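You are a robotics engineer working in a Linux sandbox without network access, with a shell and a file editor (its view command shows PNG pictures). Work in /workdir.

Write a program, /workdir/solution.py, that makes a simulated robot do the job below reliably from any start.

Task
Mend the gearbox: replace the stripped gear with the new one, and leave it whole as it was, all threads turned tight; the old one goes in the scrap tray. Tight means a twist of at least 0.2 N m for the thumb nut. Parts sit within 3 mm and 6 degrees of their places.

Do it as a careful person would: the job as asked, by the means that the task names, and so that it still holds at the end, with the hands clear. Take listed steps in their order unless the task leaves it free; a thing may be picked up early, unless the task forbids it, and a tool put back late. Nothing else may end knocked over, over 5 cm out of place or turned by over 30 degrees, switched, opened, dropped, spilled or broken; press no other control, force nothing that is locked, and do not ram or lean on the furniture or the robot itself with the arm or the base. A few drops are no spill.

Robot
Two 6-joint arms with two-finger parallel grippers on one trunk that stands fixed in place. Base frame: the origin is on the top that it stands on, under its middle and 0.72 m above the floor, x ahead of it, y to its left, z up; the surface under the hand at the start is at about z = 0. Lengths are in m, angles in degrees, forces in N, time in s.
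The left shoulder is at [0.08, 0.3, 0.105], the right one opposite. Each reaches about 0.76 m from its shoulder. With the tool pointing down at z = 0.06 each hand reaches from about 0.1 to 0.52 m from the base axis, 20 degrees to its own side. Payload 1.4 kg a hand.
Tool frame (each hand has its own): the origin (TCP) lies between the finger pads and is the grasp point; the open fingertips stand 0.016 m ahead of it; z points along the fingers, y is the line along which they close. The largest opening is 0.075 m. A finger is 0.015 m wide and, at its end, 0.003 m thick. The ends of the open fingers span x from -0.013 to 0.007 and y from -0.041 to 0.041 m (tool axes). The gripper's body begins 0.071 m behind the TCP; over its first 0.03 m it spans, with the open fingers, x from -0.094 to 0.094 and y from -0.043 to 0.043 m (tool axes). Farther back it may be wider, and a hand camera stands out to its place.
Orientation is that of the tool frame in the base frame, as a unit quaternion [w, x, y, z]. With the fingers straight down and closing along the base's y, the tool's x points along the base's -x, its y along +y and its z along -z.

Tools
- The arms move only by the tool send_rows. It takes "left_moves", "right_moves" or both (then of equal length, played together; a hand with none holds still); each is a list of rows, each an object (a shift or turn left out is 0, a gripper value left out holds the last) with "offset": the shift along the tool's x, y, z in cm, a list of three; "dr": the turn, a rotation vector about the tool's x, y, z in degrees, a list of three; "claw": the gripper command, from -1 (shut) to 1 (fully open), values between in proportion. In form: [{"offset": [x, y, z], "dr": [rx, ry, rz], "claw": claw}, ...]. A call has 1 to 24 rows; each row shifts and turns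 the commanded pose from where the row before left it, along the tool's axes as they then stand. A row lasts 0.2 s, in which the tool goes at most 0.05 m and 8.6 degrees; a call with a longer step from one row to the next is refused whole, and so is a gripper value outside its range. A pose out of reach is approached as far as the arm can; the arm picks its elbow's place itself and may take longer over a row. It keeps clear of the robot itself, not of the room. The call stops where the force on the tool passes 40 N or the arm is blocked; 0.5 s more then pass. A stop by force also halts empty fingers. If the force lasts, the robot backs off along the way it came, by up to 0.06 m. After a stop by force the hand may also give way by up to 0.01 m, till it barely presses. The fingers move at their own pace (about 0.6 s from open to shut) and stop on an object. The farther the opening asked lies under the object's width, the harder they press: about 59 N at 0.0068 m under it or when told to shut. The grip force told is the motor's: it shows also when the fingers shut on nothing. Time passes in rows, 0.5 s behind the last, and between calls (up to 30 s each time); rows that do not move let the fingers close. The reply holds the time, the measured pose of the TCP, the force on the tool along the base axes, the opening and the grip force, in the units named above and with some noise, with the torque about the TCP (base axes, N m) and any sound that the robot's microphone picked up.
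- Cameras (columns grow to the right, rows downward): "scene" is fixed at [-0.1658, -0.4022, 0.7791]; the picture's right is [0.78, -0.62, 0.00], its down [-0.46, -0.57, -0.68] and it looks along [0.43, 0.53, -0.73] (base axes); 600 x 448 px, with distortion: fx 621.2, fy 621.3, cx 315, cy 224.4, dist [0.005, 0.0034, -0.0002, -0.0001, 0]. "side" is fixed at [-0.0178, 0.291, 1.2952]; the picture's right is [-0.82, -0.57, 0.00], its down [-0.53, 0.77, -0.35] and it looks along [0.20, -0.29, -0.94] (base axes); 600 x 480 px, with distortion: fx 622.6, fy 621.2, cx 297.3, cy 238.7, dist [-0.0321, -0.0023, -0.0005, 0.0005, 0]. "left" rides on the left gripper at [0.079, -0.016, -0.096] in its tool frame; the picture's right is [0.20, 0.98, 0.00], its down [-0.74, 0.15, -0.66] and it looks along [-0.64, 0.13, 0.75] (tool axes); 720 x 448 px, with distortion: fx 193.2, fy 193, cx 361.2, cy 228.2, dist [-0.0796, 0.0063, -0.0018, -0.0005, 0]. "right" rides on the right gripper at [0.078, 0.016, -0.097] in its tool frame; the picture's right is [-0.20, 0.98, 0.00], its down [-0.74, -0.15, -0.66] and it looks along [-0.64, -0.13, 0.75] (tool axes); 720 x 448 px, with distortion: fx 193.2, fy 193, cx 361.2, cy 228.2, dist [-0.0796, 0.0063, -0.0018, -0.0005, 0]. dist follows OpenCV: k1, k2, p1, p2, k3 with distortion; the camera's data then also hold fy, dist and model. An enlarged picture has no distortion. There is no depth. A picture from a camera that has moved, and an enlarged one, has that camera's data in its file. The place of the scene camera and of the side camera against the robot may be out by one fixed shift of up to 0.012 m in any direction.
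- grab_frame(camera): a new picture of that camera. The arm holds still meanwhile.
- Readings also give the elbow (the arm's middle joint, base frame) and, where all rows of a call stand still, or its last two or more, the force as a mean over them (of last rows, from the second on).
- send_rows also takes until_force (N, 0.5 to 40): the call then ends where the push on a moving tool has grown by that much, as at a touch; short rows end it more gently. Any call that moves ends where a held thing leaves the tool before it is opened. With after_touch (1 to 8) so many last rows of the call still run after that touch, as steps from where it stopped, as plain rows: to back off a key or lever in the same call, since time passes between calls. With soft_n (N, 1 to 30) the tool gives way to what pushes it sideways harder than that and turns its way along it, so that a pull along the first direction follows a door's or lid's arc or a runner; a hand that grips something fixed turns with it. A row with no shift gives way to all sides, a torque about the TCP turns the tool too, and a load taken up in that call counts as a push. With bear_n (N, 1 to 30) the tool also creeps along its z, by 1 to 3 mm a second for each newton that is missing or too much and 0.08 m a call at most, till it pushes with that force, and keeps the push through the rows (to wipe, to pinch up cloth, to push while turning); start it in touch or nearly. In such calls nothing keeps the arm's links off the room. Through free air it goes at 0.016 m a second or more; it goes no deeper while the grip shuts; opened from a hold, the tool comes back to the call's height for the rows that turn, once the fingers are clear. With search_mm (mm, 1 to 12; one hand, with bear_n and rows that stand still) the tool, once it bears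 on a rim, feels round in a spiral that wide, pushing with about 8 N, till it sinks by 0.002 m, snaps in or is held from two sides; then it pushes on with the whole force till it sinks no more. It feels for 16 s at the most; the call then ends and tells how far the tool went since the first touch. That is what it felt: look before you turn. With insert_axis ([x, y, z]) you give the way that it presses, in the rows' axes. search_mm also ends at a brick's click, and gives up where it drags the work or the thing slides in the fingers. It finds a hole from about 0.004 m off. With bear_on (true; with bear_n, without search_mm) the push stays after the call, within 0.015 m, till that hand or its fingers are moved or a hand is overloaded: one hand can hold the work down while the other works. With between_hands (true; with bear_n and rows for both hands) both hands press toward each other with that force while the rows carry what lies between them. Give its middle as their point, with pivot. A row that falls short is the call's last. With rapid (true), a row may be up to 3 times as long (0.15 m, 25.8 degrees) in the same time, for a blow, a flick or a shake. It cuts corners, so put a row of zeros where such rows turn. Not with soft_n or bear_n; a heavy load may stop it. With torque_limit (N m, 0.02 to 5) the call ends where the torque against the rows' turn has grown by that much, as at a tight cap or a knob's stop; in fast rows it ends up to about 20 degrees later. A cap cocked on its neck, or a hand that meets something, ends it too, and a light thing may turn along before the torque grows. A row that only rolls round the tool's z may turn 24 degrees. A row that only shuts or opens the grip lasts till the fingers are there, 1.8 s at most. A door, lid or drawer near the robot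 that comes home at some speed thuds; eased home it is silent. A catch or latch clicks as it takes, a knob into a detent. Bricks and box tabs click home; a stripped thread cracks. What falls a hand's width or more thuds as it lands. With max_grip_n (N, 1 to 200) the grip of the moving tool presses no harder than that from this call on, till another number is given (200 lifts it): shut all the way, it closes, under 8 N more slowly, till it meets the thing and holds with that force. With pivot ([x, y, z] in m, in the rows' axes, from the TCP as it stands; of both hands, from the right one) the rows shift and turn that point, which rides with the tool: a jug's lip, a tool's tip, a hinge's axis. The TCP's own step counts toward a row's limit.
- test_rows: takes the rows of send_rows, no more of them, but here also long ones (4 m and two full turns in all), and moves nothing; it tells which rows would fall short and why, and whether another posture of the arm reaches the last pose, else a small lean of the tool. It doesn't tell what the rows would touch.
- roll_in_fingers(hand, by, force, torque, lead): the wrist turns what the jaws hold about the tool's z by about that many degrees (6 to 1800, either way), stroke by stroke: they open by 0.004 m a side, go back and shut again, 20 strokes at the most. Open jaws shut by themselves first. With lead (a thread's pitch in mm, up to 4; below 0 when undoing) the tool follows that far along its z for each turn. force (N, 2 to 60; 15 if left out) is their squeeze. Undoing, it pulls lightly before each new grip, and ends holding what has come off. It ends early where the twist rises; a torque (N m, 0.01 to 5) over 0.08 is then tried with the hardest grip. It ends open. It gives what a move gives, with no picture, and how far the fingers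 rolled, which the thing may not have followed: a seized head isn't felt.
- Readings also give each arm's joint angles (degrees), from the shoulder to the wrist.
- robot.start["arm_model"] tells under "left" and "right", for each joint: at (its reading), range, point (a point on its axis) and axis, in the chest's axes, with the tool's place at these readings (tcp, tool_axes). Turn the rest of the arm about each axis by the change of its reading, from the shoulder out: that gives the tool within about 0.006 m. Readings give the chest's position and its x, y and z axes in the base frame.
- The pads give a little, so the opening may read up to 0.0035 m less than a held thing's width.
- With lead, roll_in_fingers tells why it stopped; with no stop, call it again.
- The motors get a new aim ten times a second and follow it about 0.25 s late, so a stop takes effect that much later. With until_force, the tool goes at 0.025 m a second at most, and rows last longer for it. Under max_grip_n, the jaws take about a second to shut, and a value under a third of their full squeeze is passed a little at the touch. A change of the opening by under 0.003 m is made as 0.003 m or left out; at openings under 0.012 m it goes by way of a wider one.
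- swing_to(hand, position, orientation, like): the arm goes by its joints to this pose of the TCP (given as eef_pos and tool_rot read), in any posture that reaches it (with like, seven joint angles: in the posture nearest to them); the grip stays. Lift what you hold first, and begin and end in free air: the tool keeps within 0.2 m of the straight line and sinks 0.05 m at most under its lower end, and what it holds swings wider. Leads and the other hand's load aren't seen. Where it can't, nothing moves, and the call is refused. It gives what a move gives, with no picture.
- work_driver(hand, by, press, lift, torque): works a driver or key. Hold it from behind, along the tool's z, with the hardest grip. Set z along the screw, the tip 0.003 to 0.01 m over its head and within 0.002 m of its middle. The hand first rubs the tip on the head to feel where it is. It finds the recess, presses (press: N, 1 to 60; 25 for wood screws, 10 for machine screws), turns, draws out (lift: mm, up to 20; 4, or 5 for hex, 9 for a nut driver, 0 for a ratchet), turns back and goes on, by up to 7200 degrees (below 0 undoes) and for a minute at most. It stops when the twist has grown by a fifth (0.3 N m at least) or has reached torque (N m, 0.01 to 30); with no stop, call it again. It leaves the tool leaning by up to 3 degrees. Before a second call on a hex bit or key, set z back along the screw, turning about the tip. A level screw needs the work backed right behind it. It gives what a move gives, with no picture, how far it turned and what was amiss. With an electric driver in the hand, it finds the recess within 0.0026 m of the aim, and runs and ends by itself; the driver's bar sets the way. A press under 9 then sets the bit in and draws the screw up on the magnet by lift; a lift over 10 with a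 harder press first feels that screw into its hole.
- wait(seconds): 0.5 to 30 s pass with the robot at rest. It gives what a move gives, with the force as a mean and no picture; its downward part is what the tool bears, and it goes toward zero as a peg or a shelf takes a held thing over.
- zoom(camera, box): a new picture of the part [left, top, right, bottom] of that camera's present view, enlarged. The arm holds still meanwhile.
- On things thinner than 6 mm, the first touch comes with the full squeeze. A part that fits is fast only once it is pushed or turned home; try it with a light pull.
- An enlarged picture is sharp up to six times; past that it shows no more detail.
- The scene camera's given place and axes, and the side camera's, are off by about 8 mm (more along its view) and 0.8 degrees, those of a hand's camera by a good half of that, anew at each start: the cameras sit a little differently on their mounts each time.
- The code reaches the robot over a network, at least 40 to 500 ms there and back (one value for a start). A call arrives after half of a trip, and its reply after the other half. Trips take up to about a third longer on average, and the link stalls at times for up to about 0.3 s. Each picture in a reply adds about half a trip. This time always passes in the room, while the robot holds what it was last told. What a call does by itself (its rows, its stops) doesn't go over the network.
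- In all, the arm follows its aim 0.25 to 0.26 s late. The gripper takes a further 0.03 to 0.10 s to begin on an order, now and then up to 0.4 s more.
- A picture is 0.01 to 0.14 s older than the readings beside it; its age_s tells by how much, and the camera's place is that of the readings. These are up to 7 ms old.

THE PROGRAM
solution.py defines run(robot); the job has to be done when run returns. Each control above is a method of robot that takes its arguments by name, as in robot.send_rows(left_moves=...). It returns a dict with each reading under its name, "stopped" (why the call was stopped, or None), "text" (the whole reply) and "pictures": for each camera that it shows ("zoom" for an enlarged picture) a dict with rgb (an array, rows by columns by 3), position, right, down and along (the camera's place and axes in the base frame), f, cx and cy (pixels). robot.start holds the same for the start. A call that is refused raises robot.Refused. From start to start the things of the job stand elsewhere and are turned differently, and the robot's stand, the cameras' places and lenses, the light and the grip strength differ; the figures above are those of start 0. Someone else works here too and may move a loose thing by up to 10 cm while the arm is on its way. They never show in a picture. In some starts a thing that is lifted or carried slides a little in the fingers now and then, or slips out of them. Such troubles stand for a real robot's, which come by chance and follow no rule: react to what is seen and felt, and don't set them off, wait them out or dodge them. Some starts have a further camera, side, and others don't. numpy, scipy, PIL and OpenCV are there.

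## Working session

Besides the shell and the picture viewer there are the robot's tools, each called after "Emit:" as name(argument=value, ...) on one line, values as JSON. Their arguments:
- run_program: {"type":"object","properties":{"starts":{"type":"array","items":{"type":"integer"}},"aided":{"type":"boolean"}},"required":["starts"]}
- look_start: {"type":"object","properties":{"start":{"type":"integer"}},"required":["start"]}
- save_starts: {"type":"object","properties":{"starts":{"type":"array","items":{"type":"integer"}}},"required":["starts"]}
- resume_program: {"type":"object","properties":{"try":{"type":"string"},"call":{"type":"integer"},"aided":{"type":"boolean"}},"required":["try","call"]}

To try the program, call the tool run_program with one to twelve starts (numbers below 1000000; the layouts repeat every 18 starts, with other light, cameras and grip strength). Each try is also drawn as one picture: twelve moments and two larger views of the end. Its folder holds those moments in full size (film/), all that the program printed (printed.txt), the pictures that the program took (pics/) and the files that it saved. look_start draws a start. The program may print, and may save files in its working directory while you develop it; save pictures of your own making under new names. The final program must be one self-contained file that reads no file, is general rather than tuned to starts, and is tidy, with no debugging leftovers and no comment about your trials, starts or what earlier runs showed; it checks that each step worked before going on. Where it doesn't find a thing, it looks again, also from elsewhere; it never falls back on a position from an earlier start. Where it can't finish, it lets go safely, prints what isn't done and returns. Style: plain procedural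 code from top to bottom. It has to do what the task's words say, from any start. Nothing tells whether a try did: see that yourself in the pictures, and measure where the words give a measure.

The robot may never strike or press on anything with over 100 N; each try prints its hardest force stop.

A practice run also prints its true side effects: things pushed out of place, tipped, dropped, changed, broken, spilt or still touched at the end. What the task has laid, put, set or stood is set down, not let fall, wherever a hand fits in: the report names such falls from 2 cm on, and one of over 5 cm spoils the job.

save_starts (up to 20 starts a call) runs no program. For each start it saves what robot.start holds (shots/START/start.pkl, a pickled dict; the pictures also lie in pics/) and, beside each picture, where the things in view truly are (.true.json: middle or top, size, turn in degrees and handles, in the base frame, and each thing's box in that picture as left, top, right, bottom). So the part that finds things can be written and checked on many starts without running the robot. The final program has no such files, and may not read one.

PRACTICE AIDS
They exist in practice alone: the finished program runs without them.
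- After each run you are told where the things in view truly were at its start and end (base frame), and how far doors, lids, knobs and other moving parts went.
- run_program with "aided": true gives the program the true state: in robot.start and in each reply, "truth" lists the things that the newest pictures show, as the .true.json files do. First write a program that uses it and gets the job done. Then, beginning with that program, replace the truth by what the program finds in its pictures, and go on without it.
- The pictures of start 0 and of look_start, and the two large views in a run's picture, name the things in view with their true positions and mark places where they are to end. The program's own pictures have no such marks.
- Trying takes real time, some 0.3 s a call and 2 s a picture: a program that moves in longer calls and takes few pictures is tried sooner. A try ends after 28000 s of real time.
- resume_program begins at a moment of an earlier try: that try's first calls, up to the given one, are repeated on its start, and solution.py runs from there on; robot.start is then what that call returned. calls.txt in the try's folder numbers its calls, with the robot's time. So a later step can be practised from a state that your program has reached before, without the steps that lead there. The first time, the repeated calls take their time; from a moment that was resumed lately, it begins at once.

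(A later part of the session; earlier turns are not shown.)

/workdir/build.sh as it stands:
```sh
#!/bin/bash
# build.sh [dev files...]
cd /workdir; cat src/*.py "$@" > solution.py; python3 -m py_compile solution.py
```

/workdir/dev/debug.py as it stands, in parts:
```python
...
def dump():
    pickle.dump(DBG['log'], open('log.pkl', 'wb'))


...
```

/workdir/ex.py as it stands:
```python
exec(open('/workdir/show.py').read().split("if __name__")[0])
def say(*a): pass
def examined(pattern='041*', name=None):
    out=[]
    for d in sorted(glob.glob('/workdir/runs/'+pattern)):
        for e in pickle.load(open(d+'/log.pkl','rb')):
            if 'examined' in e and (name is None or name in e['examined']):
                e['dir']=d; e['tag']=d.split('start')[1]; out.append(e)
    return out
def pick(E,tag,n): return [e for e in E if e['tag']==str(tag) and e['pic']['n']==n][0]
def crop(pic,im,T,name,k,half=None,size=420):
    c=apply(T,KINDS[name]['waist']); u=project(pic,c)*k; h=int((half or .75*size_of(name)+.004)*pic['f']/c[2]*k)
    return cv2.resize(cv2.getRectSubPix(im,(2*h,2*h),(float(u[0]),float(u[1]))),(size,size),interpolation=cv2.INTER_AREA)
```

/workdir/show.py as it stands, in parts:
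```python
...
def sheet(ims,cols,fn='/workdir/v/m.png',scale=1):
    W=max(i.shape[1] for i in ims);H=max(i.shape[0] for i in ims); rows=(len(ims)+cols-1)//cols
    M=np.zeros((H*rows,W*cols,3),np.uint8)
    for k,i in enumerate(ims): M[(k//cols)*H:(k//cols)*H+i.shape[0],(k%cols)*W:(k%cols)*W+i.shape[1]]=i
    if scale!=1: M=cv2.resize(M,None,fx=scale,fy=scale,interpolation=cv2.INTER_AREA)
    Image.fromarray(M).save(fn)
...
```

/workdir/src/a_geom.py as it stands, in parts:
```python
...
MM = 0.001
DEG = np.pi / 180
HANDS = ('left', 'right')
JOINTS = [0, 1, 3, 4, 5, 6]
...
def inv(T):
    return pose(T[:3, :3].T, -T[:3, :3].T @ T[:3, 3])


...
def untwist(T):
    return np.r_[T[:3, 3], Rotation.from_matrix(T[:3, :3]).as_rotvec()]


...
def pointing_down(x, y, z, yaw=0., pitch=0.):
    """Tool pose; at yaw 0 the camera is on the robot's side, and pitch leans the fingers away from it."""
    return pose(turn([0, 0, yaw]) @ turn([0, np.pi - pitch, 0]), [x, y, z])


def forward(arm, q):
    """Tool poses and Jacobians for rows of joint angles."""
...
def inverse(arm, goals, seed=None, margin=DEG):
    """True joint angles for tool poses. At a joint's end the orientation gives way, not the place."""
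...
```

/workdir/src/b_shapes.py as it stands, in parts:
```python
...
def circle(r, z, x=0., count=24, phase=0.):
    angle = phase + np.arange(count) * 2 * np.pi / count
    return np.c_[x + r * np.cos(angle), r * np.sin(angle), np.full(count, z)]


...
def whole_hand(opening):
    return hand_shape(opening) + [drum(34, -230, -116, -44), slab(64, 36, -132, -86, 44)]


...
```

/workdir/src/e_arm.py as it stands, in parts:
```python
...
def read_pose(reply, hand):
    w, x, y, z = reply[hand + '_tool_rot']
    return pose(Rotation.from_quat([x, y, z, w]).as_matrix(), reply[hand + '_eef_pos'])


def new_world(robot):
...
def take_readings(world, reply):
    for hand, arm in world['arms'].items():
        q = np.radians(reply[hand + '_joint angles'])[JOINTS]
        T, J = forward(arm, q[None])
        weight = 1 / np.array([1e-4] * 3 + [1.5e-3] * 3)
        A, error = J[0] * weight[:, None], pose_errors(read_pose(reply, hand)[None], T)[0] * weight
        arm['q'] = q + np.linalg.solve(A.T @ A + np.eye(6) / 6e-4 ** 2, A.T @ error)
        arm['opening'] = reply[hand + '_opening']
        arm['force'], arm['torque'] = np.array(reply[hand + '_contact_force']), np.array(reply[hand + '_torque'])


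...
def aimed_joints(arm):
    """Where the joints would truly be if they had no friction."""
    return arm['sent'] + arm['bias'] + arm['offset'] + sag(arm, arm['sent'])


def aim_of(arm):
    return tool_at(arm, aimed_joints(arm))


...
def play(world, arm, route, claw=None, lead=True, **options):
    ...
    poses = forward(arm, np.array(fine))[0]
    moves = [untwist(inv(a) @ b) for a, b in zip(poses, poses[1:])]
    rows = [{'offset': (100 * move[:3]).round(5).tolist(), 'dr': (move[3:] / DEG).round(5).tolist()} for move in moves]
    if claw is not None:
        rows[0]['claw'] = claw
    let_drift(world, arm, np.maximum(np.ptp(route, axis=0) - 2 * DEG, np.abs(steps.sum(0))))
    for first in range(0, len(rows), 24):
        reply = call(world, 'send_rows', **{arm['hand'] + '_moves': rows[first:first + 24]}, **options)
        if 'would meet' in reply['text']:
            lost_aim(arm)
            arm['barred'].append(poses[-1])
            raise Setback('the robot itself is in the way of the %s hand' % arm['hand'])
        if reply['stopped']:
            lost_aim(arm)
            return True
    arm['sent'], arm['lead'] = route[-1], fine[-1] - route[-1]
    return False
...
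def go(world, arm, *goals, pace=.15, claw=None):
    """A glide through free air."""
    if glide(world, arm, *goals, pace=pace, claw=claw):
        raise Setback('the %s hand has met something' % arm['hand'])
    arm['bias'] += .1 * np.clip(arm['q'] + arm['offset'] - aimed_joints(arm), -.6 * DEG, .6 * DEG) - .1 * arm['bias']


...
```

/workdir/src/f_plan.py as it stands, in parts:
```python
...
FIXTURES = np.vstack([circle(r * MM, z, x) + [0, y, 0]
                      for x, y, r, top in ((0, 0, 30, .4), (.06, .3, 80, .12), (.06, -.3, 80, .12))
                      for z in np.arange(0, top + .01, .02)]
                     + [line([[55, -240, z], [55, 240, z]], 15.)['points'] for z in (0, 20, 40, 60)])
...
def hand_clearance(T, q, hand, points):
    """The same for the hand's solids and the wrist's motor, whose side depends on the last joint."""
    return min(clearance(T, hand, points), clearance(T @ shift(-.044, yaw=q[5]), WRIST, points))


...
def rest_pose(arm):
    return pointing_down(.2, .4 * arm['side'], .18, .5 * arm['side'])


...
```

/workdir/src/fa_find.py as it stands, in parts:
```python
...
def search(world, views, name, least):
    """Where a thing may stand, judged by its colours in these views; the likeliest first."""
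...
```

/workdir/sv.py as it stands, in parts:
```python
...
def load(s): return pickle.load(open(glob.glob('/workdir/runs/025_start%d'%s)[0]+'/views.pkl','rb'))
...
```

View /workdir/v/m.png

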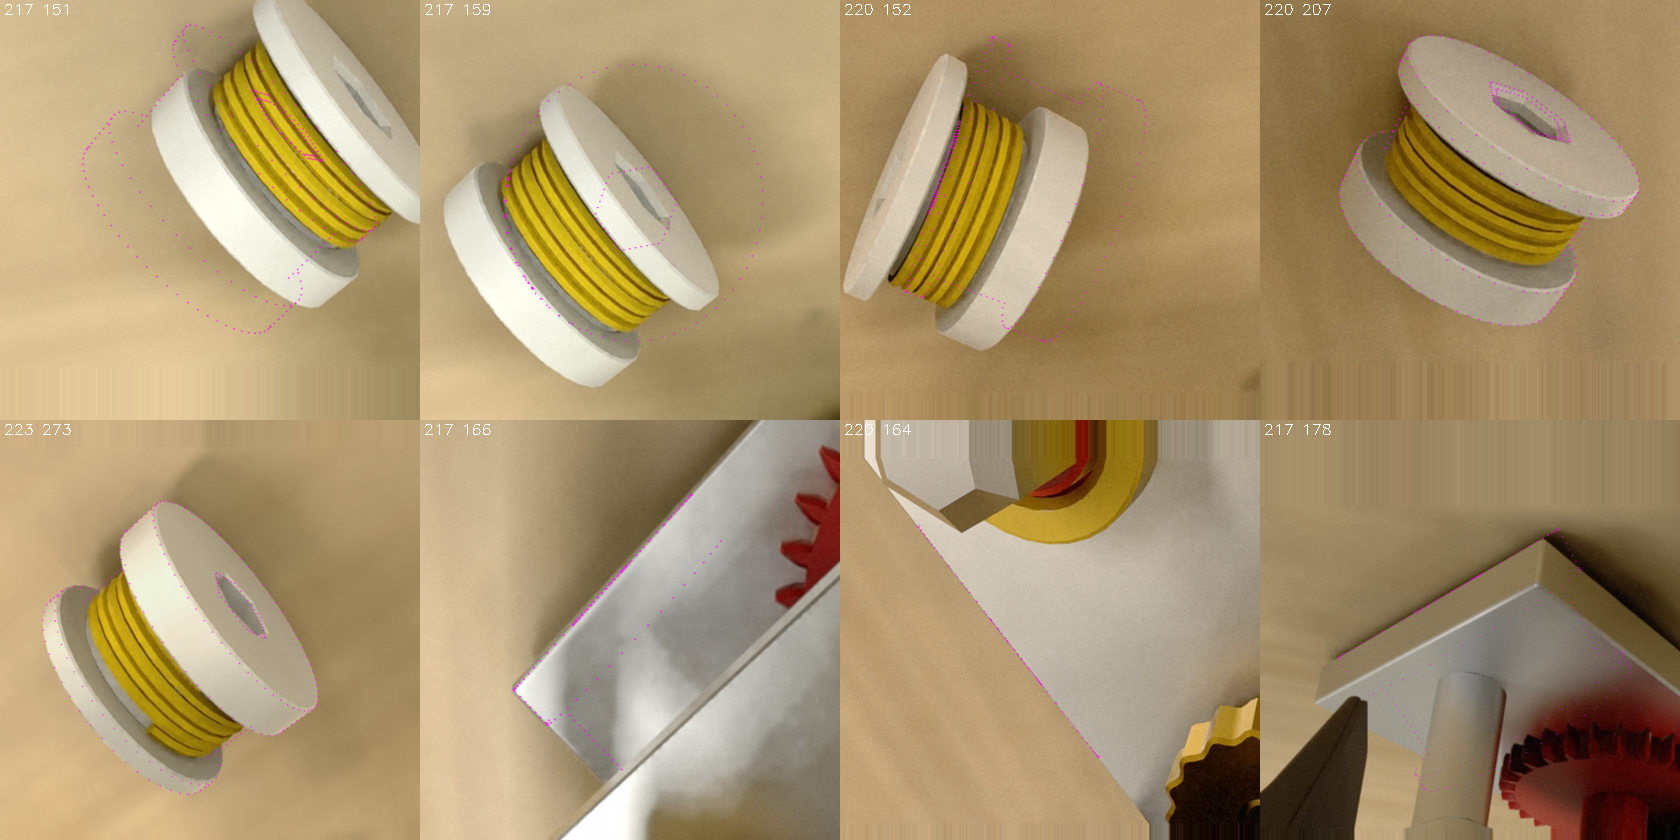

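```bash
cd /workdir && sed -n '/^\[9[0-3][0-9] /p' runs/041_start220/trace.txt | cut -c1-150 | head -30; echo; sed -n '/^\[4[0-2][0-9] /p' runs/041_start223/trace.txt | cut -c1-150 | head -24; python3 - <<'EOF'
import pickle
for d,a,b in (('220',905,935),('223',395,425)):
    L=pickle.load(open('/workdir/runs/041_start%s/log.pkl'%d,'rb'))
    print([(e['n'],e['call'][:5]) for e in L if 'call' in e and a<=e['n']<=b])
EOF
```

```text
[900 1962s] pull 4.813470604585868 [-1.1  0.5 -1.4]
[901 1963s] draw nut by the spool 0.011 [-2.65  0.82 20.98 -0.03  0.    0.57] [ 0.3  0.2 -1.5]
[905 1972s] send_rows  heard: thud
[906 1975s] DROPPED nut by the spool [ 380.5  -342.52  108.29] 17.188733853924695
[907 1975s] TRUTH nut by the spool ([0.386, -0.312, 0.007], 0, [0.0, 0.014])
[907 1975s] CHECKPOINT nut by the spool
[908 1977s] travel 72.48576032870832 [ 327.74 -335.5   190.  ]
[911 1982s]   spot nut by the spool p911 0.61 [ 376. -324.]
[911 1982s]   spot nut by the spool p911 0.34 [ 364. -496.]
[911 1982s]   spot nut by the spool p911 0.20 [ 384. -520.]
[912 1984s] travel 57.741248368358974 [ 376.   -334.    159.27]
[914 1988s]   spot nut by the spool p914 0.40 [ 372. -332.]
[914 1988s]   spot nut by the spool p914 0.20 [ 404. -300.]
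[914 1988s]   spot nut by the spool p914 0.29 [ 352. -552.]
[915 1988s]   any way nut by the spool p915 tilt 2 share 0.65 merit 48 low -1 clear 13 colour 0.61 [ 376.27 -326.48   -1.49]
[915 1988s]   any way nut by the spool p915 tilt 28 share 0.43 merit 18 low -6 clear 12 colour 0.59 [ 373.1  -332.47   -2.63]
[915 1988s] FOUND nut by the spool [ 376.27 -326.48   -1.49] 1.6001445112408241 0.648463170686548 47.566507592559574
[915 1988s] PARK nut by the spool right 3.8555216215360133 [ 384. -364.] 0.0
[916 1999s] travel 13.701358954200145 [ 376.27 -326.48   97.82]
[918 2001s] reach nut by the spool 0.025400000000000002 [ -4.17  -0.25 -51.87   0.03   0.17   0.13]
[920 2003s] reach nut by the spool 0.025400000000000002 [-0.7  -1.28 -0.58  0.03  0.16  0.02]
[922 2005s] SETBACK the nut by the spool is not where it was
[926 2010s] travel 69.1503528539571 [ 329.44 -318.72  190.  ]
[929 2013s]   spot nut by the spool p929 0.63 [ 376. -324.]
[929 2013s]   spot nut by the spool p929 0.34 [ 364. -496.]
[929 2013s]   spot nut by the spool p929 0.26 [ 384. -520.]
[930 2016s] travel 55.54263521089169 [ 376.   -334.    159.26]
[932 2020s]   spot nut by the spool p932 0.43 [ 372. -332.]
[932 2020s]   spot nut by the spool p932 0.29 [ 380. -464.]
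[932 2020s]   spot nut by the spool p932 0.32 [ 348. -540.]

[400 885s] travel 43.95753951365794 [252.66 -97.   161.01]
[402 888s]   spot collar p402 0.46 [248. -96.]
[402 888s]   spot collar p402 0.22 [ 140. -140.]
[402 888s]   spot collar p402 0.25 [ 316. -664.]
[403 888s]   any way collar p403 tilt 3 share 0.66 merit 31 low -1 clear 6 colour 0.78 [244.8  -93.35  -1.11]
[403 888s]   any way collar p403 tilt 148 share 0.44 merit 11 low -2 clear 6 colour 0.78 [241.83 -90.52  12.62]
[403 888s] FOUND collar [244.8  -93.35  -1.11] 3.4954763660978263 0.6604619057505368 31.126999080905627
[403 888s] PARK collar right 3.4318578263990265 [ 288. -112.] 0.0
[404 896s] travel 19.38633646984944 [245.66 -93.85  53.7 ]
[406 897s] reach collar 0.022900000000000004 [ -0.4   -1.91 -12.62   0.06  -0.     0.1 ]
[408 899s] reach collar 0.022900000000000004 [ 1.35 -0.92 -2.01 -0.25 -0.09 -0.03]
[410 901s] SETBACK the collar is not where it was
[414 906s] travel 71.32863231772185 [239.2  -98.13 190.  ]
[417 910s]   spot collar p417 0.53 [244. -92.]
[418 914s] travel 43.48776191179913 [252.66 -97.   160.04]
[420 918s]   spot collar p420 0.45 [248. -92.]
[420 918s]   spot collar p420 0.20 [ 140. -140.]
[420 918s]   spot collar p420 0.14 [   0. -536.]
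[421 918s]   any way collar p421 tilt 1 share 0.67 merit 29 low -0 clear 5 colour 0.76 [244.85 -93.    -0.33]
[421 918s]   any way collar p421 tilt 147 share 0.47 merit 14 low -2 clear 9 colour 0.77 [241.52 -90.74  12.5 ]
[421 918s] FOUND collar [244.85 -93.    -0.33] 0.5945396446803101 0.6693823560656923 29.362252261693
[421 918s] PARK collar right 3.434443966349439 [ 288. -112.] 0.0
[422 925s] travel 19.108799814387684 [245.71 -93.5   53.9 ]
[424 926s] reach collar 0.022900000000000004 [ -1.96  -0.32 -10.98  -0.12  -0.07   0.09]
[(905, 'send_'), (906, 'wait'), (907, 'grab_'), (908, 'swing'), (909, 'send_'), (910, 'zoom'), (911, 'grab_'), (912, 'swing'), (913, 'send_'), (914, 'grab_'), (915, 'zoom'), (916, 'swing'), (917, 'send_'), (918, 'zoom'), (919, 'send_'), (920, 'zoom'), (921, 'send_'), (922, 'zoom'), (923, 'send_'), (924, 'swing'), (925, 'send_'), (926, 'swing'), (927, 'send_'), (928, 'zoom'), (929, 'grab_'), (930, 'swing'), (931, 'send_'), (932, 'grab_'), (933, 'zoom'), (934, 'swing'), (935, 'send_')]
[(395, 'grab_'), (396, 'swing'), (397, 'send_'), (398, 'zoom'), (399, 'grab_'), (400, 'swing'), (401, 'send_'), (402, 'grab_'), (403, 'zoom'), (404, 'swing'), (405, 'send_'), (406, 'zoom'), (407, 'send_'), (408, 'zoom'), (409, 'send_'), (410, 'zoom'), (411, 'send_'), (412, 'swing'), (413, 'send_'), (414, 'swing'), (415, 'send_'), (416, 'zoom'), (417, 'grab_'), (418, 'swing'), (419, 'send_'), (420, 'grab_'), (421, 'zoom'), (422, 'swing'), (423, 'send_'), (424, 'zoom'), (425, 'send_')]
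```

```bash
cd /workdir && python3 - <<'EOF'
exec(open('/workdir/ex.py').read())
ims=[np.array(Image.open('/workdir/runs/041_start%d/p%04d.png'%t)) for t in ((220,920),(220,922),(223,408),(223,410))]
sheet(ims,2,scale=.75)
EOF
```

```text
(no output)
```

View /workdir/v/m.png

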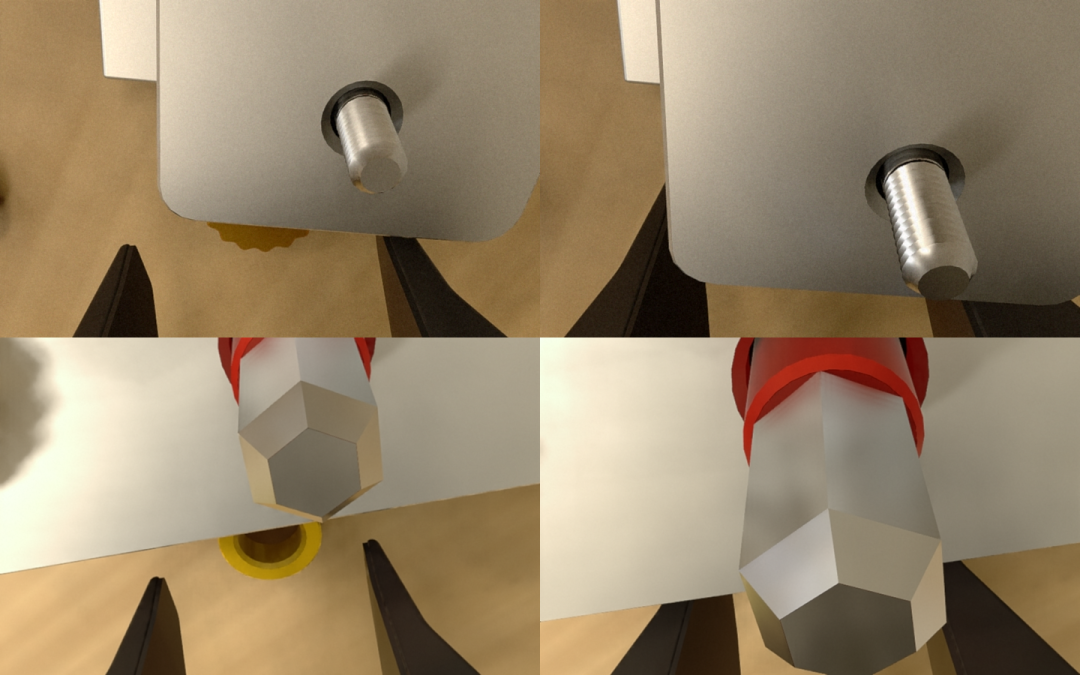

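```bash
cd /workdir && python3 - <<'EOF'
exec(open('/workdir/ex.py').read())
import re,collections
for d in sorted(glob.glob('/workdir/runs/0[34]*')):
    try: txt=open(d+'/trace.txt').read()
    except: continue
    ms=[l for l in txt.split('\n') if 'would meet' in l]
    if not ms: continue
    L={e['n']:e for e in pickle.load(open(d+'/log.pkl','rb')) if 'call' in e} if glob.glob(d+'/log.pkl') else {}
    print('##',d[-12:],len(ms)); seen=[]
    for l in ms:
        n=int(l[1:].split()[0])
        if n not in L: continue
        e=L[n]; h='left' if 'left_moves' in e['args'] else 'right'; r=e['reply']; p=np.array(r[h+'_eef_pos'])
        if any(np.linalg.norm(p-s)<.01 for s in seen): continue
        seen.append(p); o='left' if h=='right' else 'right'
        print(n,h,(p*1000).round(),np.round(r[h+'_joint angles'])[JOINTS],'other',(np.array(r[o+'_eef_pos'])*1000).round(),l[l.index('would meet')-40:][:130])
EOF
```

```text
## s/030_start1 6
## s/031_start1 825
## 037_start204 1
71 right [-37. -72. 253.] [119.  -8.  82.  87.  89. -42.] other [194. 396. 180.] as the arm can: row 20 (row 20: the arm would meet the robot's body; short by 0.009 m and 2.0 degrees)|the right forearm leant on 
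## 041_start217 30
226 left [ 78. 196. 107.] [ 80. -28. 130.  78.  87. -11.] other [ 203. -404.  183.] r as the arm can: row 8 (row 8: the arm would meet the robot's body; short by 0.016 m and 1.0 degrees)
347 left [144. 236.  73.] [ 53. -25. 136.  86. 113. 113.] other [ 204. -404.  184.] r as the arm can: row 7 (row 7: the arm would meet the robot's body; short by 0.013 m and 2.0 degrees)
472 left [17. 76. 68.] [119.  -9. 128.  61. 100. -86.] other [ 204. -404.  184.] as the arm can: row 13 (row 13: the arm would meet the robot's body; short by 0.009 m and 1.0 degrees)
484 left [18. 78. 77.] [119.  -9. 126.  65. 100. -86.] other [ 204. -404.  184.] r as the arm can: row 1 (row 1: the arm would meet the robot's body; short by 0.009 m and 0.0 degrees)
## 041_start220 4
71 right [135. -77. 127.] [100.   5. 112.  80. 119. -55.] other [194. 399. 180.] r as the arm can: row 1 (row 1: the arm would meet the robot's body; short by 0.006 m and 0.0 degrees)|heard: thud
284 right [  72. -188.  110.] [ 85. -30. 129.  76.  89.  -5.] other [190. 397. 182.] as the arm can: row 15 (row 15: the arm would meet the robot's body; short by 0.021 m and 2.0 degrees)
470 left [ 77. 194. 110.] [ 81. -27. 129.  79.  88.  -7.] other [ 211. -401.  179.] as the arm can: row 20 (row 20: the arm would meet the robot's body; short by 0.022 m and 2.0 degrees)
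564 right [-47. -87. 219.] [126. -17.  99.  79. 116.  60.] other [190. 398. 182.] r as the arm can: row 6 (row 6: the arm would meet the robot's body; short by 0.004 m and 0.0 degrees)
```

```bash
cd /workdir && cp -r src old/v7 && cat > dev/x13.py <<'EOF'


def run(robot):
    import pickle
    rng = np.random.default_rng(1)
    world = new_world(robot)
    for arm in world['arms'].values():
        start = aim_of(arm)
        go(world, arm, pointing_down(start[0, 3] - .01, start[1, 3], .175, 0, .2), rest_pose(arm))
    out = []
    while len(out) < 900:
        arm = world['arms'][HANDS[len(out) % 2]]
        side = arm['side']
        kind = rng.integers(3)
        if kind == 0:
            a = rng.uniform(-1.6, 1.2) * side
            inner = arm['point'][0, :2] + .06 * np.array([np.cos(a), np.sin(a)]); outer = arm['point'][0, :2] + .24 * np.array([np.cos(a), np.sin(a)])
        elif kind == 1:
            a = rng.uniform(-.5, 1.3) * side
            inner = .02 * np.array([np.cos(a), np.sin(a)]); outer = np.array([.2, inner[1] * 4])
        else:
            y = rng.uniform(.05, .2) * side
            inner, outer = np.array([.02, y]), np.array([.2, y])
        away = (inner + outer) / 2 - arm['point'][0, :2]
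        yaw, pitch, z = np.arctan2(away[1], away[0]) + rng.uniform(-1.7, 1.7), rng.choice([0, 0, -20, 20, 35]) * DEG, rng.choice([.02, .02, .06, .1, .16])
        poses = [pointing_down(*(outer + (inner - outer) * s), z, yaw, pitch) for s in np.linspace(0, 1, 19)]
        q, err = inverse(arm, poses)
        if np.abs(err[:4]).max() > .002:
            continue
        q0 = aimed_joints(arm)
        way = list(forward(arm, q0 + (q[0] - q0) * np.linspace(0, 1, 6)[:-1, None])[0]) + poses
        moves = [untwist(inv(a) @ b) for a, b in zip(way, way[1:])]
        rows = [{'offset': (100 * m[:3]).round(4).tolist(), 'dr': (m[3:] / DEG).round(4).tolist()} for m in moves]
        try:
            text = robot.test_rows(**{arm['hand'] + '_moves': rows})['text']
        except robot.Refused as e:
            text = 'REFUSED ' + str(e)
        out.append({'hand': arm['hand'], 'poses': np.array(poses), 'q': q, 'err': err, 'text': text, 'kind': kind})
    pickle.dump((out, {h: {k: v for k, v in a.items() if k != 'lens'} for h, a in world['arms'].items()}), open('probe.pkl', 'wb'))
    print(out[0]['text'][:600])
EOF
sed 's/^\(\s*\)say(.*$/\1pass/' /dev/null; ./build.sh dev/debug.py dev/x13.py
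```

```text
(no output)
```

Emit:
run_program(starts=[0])

```text
start 0: the program ran to its end; ended at 290 s after 904 calls; force stops 0; side effects: none; picture: runs/042_start0/film.png
truly, at the start (base frame, m): gearbox base middle [0.399, -0.011, 0.038], turned -88.0 degrees; output gear middle [0.401, -0.071, 0.054], turned -88.0 degrees; gear middle [0.239, -0.177, 0.016], turned -100.0 degrees; blue gear middle [0.398, 0.014, 0.04], turned -88.0 degrees; pillar middle [0.395, 0.101, 0.035], turned -88.0 degrees; pillar middle [0.402, -0.123, 0.035], turned -88.0 degrees; gearbox cover middle [0.399, -0.011, 0.063], turned -88.0 degrees; shaft collar middle [0.401, -0.071, 0.068], turned -88.0 degrees; thumb nut middle [0.395, 0.101, 0.07], turned -88.0 degrees; thumb nut middle [0.402, -0.123, 0.07], turned -88.0 degrees; winch motor middle [0.396, 0.056, 0.082], turned -88.0 degrees; spool middle [0.401, -0.071, 0.088], turned -88.0 degrees; stripped gear middle [0.399, -0.029, 0.03], turned -88.0 degrees; scrap tray top [0.239, 0.153, 0.004], turned 137.0 degrees; scrap tray middle [0.239, 0.153, 0.015], turned 137.0 degrees; leaflet middle [0.587, -0.15, 0.133], turned -95.0 degrees
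truly, at the end (base frame, m): gearbox base middle [0.399, -0.011, 0.038], turned -88.0 degrees; output gear middle [0.401, -0.071, 0.054], turned -88.0 degrees; gear middle [0.239, -0.177, 0.016], turned -100.0 degrees; blue gear middle [0.398, 0.014, 0.04], turned -88.0 degrees; pillar middle [0.395, 0.101, 0.035], turned -88.0 degrees; pillar middle [0.402, -0.123, 0.035], turned -88.0 degrees; gearbox cover middle [0.399, -0.011, 0.063], turned -88.0 degrees; shaft collar middle [0.401, -0.071, 0.068], turned -88.0 degrees; thumb nut middle [0.395, 0.101, 0.07], turned -88.0 degrees; thumb nut middle [0.402, -0.123, 0.07], turned -88.0 degrees; winch motor middle [0.396, 0.056, 0.082], turned -88.0 degrees; spool middle [0.401, -0.071, 0.088], turned -88.0 degrees; stripped gear middle [0.399, -0.029, 0.03], turned -88.0 degrees; scrap tray top [0.239, 0.153, 0.004], turned 137.0 degrees; scrap tray middle [0.239, 0.153, 0.015], turned 137.0 degrees
left hand would fall short: row 10, 11, 12, 13, 14, 15, 16, 17, 18, 19, 20, 21, 22, 23 (row 10: joint 4 at its end (1 is at the shoulder); short by 0.007 m and 0.0 degrees; no clear posture reaches the last pose from here)
```

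```bash
cd /workdir && cat > t15.py <<'EOF'
exec(open('/workdir/ex.py').read())
import re,collections
out,arms=pickle.load(open('/workdir/runs/042_start0/probe.pkl','rb'))
print(collections.Counter(re.sub(r'[\d.]+','N',(re.findall(r'\(row \d+: ([^;]*);',o['text'])+[o['text'][:50]])[0]) for o in out))
D=[]
for o in out:
    m=re.search(r'\(row (\d+): ([^;]*);',o['text'])
    k=int(m.group(1))-5 if m else 19   # index of first failing pose
    if k<1: continue
    good=[i for i in range(min(k,19)) if np.abs(o['err'][i]).max()<.002]
    D+=[(o['hand'],o['poses'][i],o['q'][i],0,o['kind']) for i in good[-2:]]
    if m and 'meet' in m.group(2) and np.abs(o['err'][k]).max()<.002: D.append((o['hand'],o['poses'][k],o['q'][k],1,o['kind']))
print(len(D),sum(d[3] for d in D))
pickle.dump((D,arms),open('probe3.pkl','wb'))
g=np.array([hand_clearance(d[1],d[2],whole_hand(.075),FIXTURES) for d in D])*1000; y=np.array([d[3] for d in D]); K=np.array([d[4] for d in D])
for k in range(3): print(k,'hit',(y[K==k]==1).sum(),np.percentile(g[(y==1)&(K==k)],[5,25,50,75,95,100]),'ok',np.percentile(g[(y==0)&(K==k)],[0,5,25,50,75]))
EOF
python3 t15.py
```

```text
Counter({"the arm would meet the robot's body": 744, 'every row is in reach': 76, 'joint N at its end (N is at the shoulder)': 74, 'joint N, N at its end (N is at the shoulder)': 6})
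2453 712
0 hit 236 [-17.83 -11.    -5.19  -0.55  10.66  26.15] ok [-22.11 -13.85  -5.16   0.9   11.33]
1 hit 287 [-25.11 -17.74 -12.12  -5.19  -1.47   1.76] ok [-31.87 -22.79 -14.24  -7.78   0.04]
2 hit 189 [-23.16 -11.87  -5.42  -2.41   5.87  26.15] ok [-31.02 -18.03  -7.01  -1.89   6.53]
```

```bash
cd /workdir && cat > t16.py <<'EOF'
exec(open('/workdir/ex.py').read())
D,arms=pickle.load(open('probe3.pkl','rb'))
y=np.array([d[3] for d in D]); K=np.array([d[4] for d in D]); H=whole_hand(.075)
g=np.array([hand_clearance(d[1],d[2],H,FIXTURES) for d in D])*1000
for i in np.flatnonzero((y==1)&(g>6))[:24]:
    h,T,q=D[i][:3]; a=arms[h]; print(K[i],h,(T[:3,3]*1000).round(),'r',round(1000*np.linalg.norm(T[:2,3]-a['point'][0,:2])),(q/DEG).round(),round(g[i]))
def col(x,y,r,top,z0=0): return np.vstack([circle(r*MM,z,x)+[0,y,0] for z in np.arange(z0,top+.01,.02)])
for r,top in ((30,.2),(30,.26),(40,.2),(40,.26),(50,.16),(50,.2),(60,.16)):
    F=np.vstack([FIXTURES,col(.06,.3,r,top,.12),col(.06,-.3,r,top,.12)])
    g=np.array([hand_clearance(d[1],d[2],H,F) for d in D])*1000
    print(r,top,'hits unseen',[(g[y==1]>t).sum() for t in (0,3,6,10)],'ok barred',(g[(y==0)&(K==0)]<0).mean().round(2))
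EOF
python3 t16.py
```

```text
2 left [120. 159.  20.] r 153 [ 73. -27. 148.  53. 109.  73.] 8
0 left [136. 405.  20.] r 130 [-75.  -0. 137.  61.  81.  27.] 7
0 right [  86. -142.   20.] r 160 [ 66. -18. 144.  54.  90.  65.] 11
0 right [ 218. -274.  100.] r 160 [  8. -35. 134.  61.  85. -15.] 23
2 right [  70. -185.   60.] r 115 [ 76.  -4. 130.  73.  87.  10.] 7
0 right [ 141. -388.   60.] r 120 [-62.  -4. 131.  73.  84.  17.] 12
0 right [ 198. -326.  100.] r 140 [-14. -39. 136.  66.  81. -27.] 23
0 left [122. 425.  60.] r 140 [-60. -18. 135.  64.  90. -13.] 26
0 right [ 132. -443.   20.] r 160 [-59. -29. 149.  47. 106.  52.] 7
0 right [ 200. -304.   60.] r 140 [  4. -19. 135.  64.  90. -18.] 26
2 right [ 130. -167.   60.] r 150 [ 65. -16. 133.  63.  90.  -9.] 26
2 left [110. 145.  20.] r 163 [ 78. -21. 145.  56. 110.  89.] 13
0 left [143. 372.  60.] r 110 [-45. -26. 139.  67.  90.  11.] 16
0 right [ 179. -288.   60.] r 120 [  4. -23. 138.  65.  90.   6.] 26
0 left [131. 191.  60.] r 130 [ 65. -22. 137.  65.  90. -26.] 20
0 right [  85. -152.   20.] r 150 [ 52.  -3. 140.  58.  76.  45.] 12
0 right [ 142. -357.   60.] r 100 [-29.  -7. 133.  74.  92.  -6.] 9
2 right [ 130. -192.   60.] r 128 [ 80.  -6. 132.  71. 100. -29.] 9
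0 left [133. 232.  60.] r 100 [ 39. -29. 141.  68.  90.   9.] 11
0 right [ 124. -436.   20.] r 150 [-91.  -1. 138.  59.  77.  41.] 16
2 left [110. 137.  20.] r 170 [ 53. -24. 149.  51.  55. -84.] 6
2 right [ 130. -151.   20.] r 164 [ 86. -22. 147.  55. 125.  92.] 8
2 left [130. 192.  60.] r 129 [ 82.  -7. 133.  71. 101. -31.] 10
0 left [103. 156.  20.] r 150 [ 59. -19. 145.  54.  90.  59.] 9
30 0.2 hits unseen [np.int64(82), np.int64(42), np.int64(18), np.int64(5)] ok barred 0.54
30 0.26 hits unseen [np.int64(73), np.int64(37), np.int64(18), np.int64(5)] ok barred 0.57
40 0.2 hits unseen [np.int64(72), np.int64(36), np.int64(14), np.int64(5)] ok barred 0.56
40 0.26 hits unseen [np.int64(63), np.int64(32), np.int64(14), np.int64(5)] ok barred 0.62
50 0.16 hits unseen [np.int64(57), np.int64(29), np.int64(17), np.int64(6)] ok barred 0.53
50 0.2 hits unseen [np.int64(52), np.int64(23), np.int64(14), np.int64(5)] ok barred 0.6
60 0.16 hits unseen [np.int64(55), np.int64(28), np.int64(14), np.int64(5)] ok barred 0.55
```

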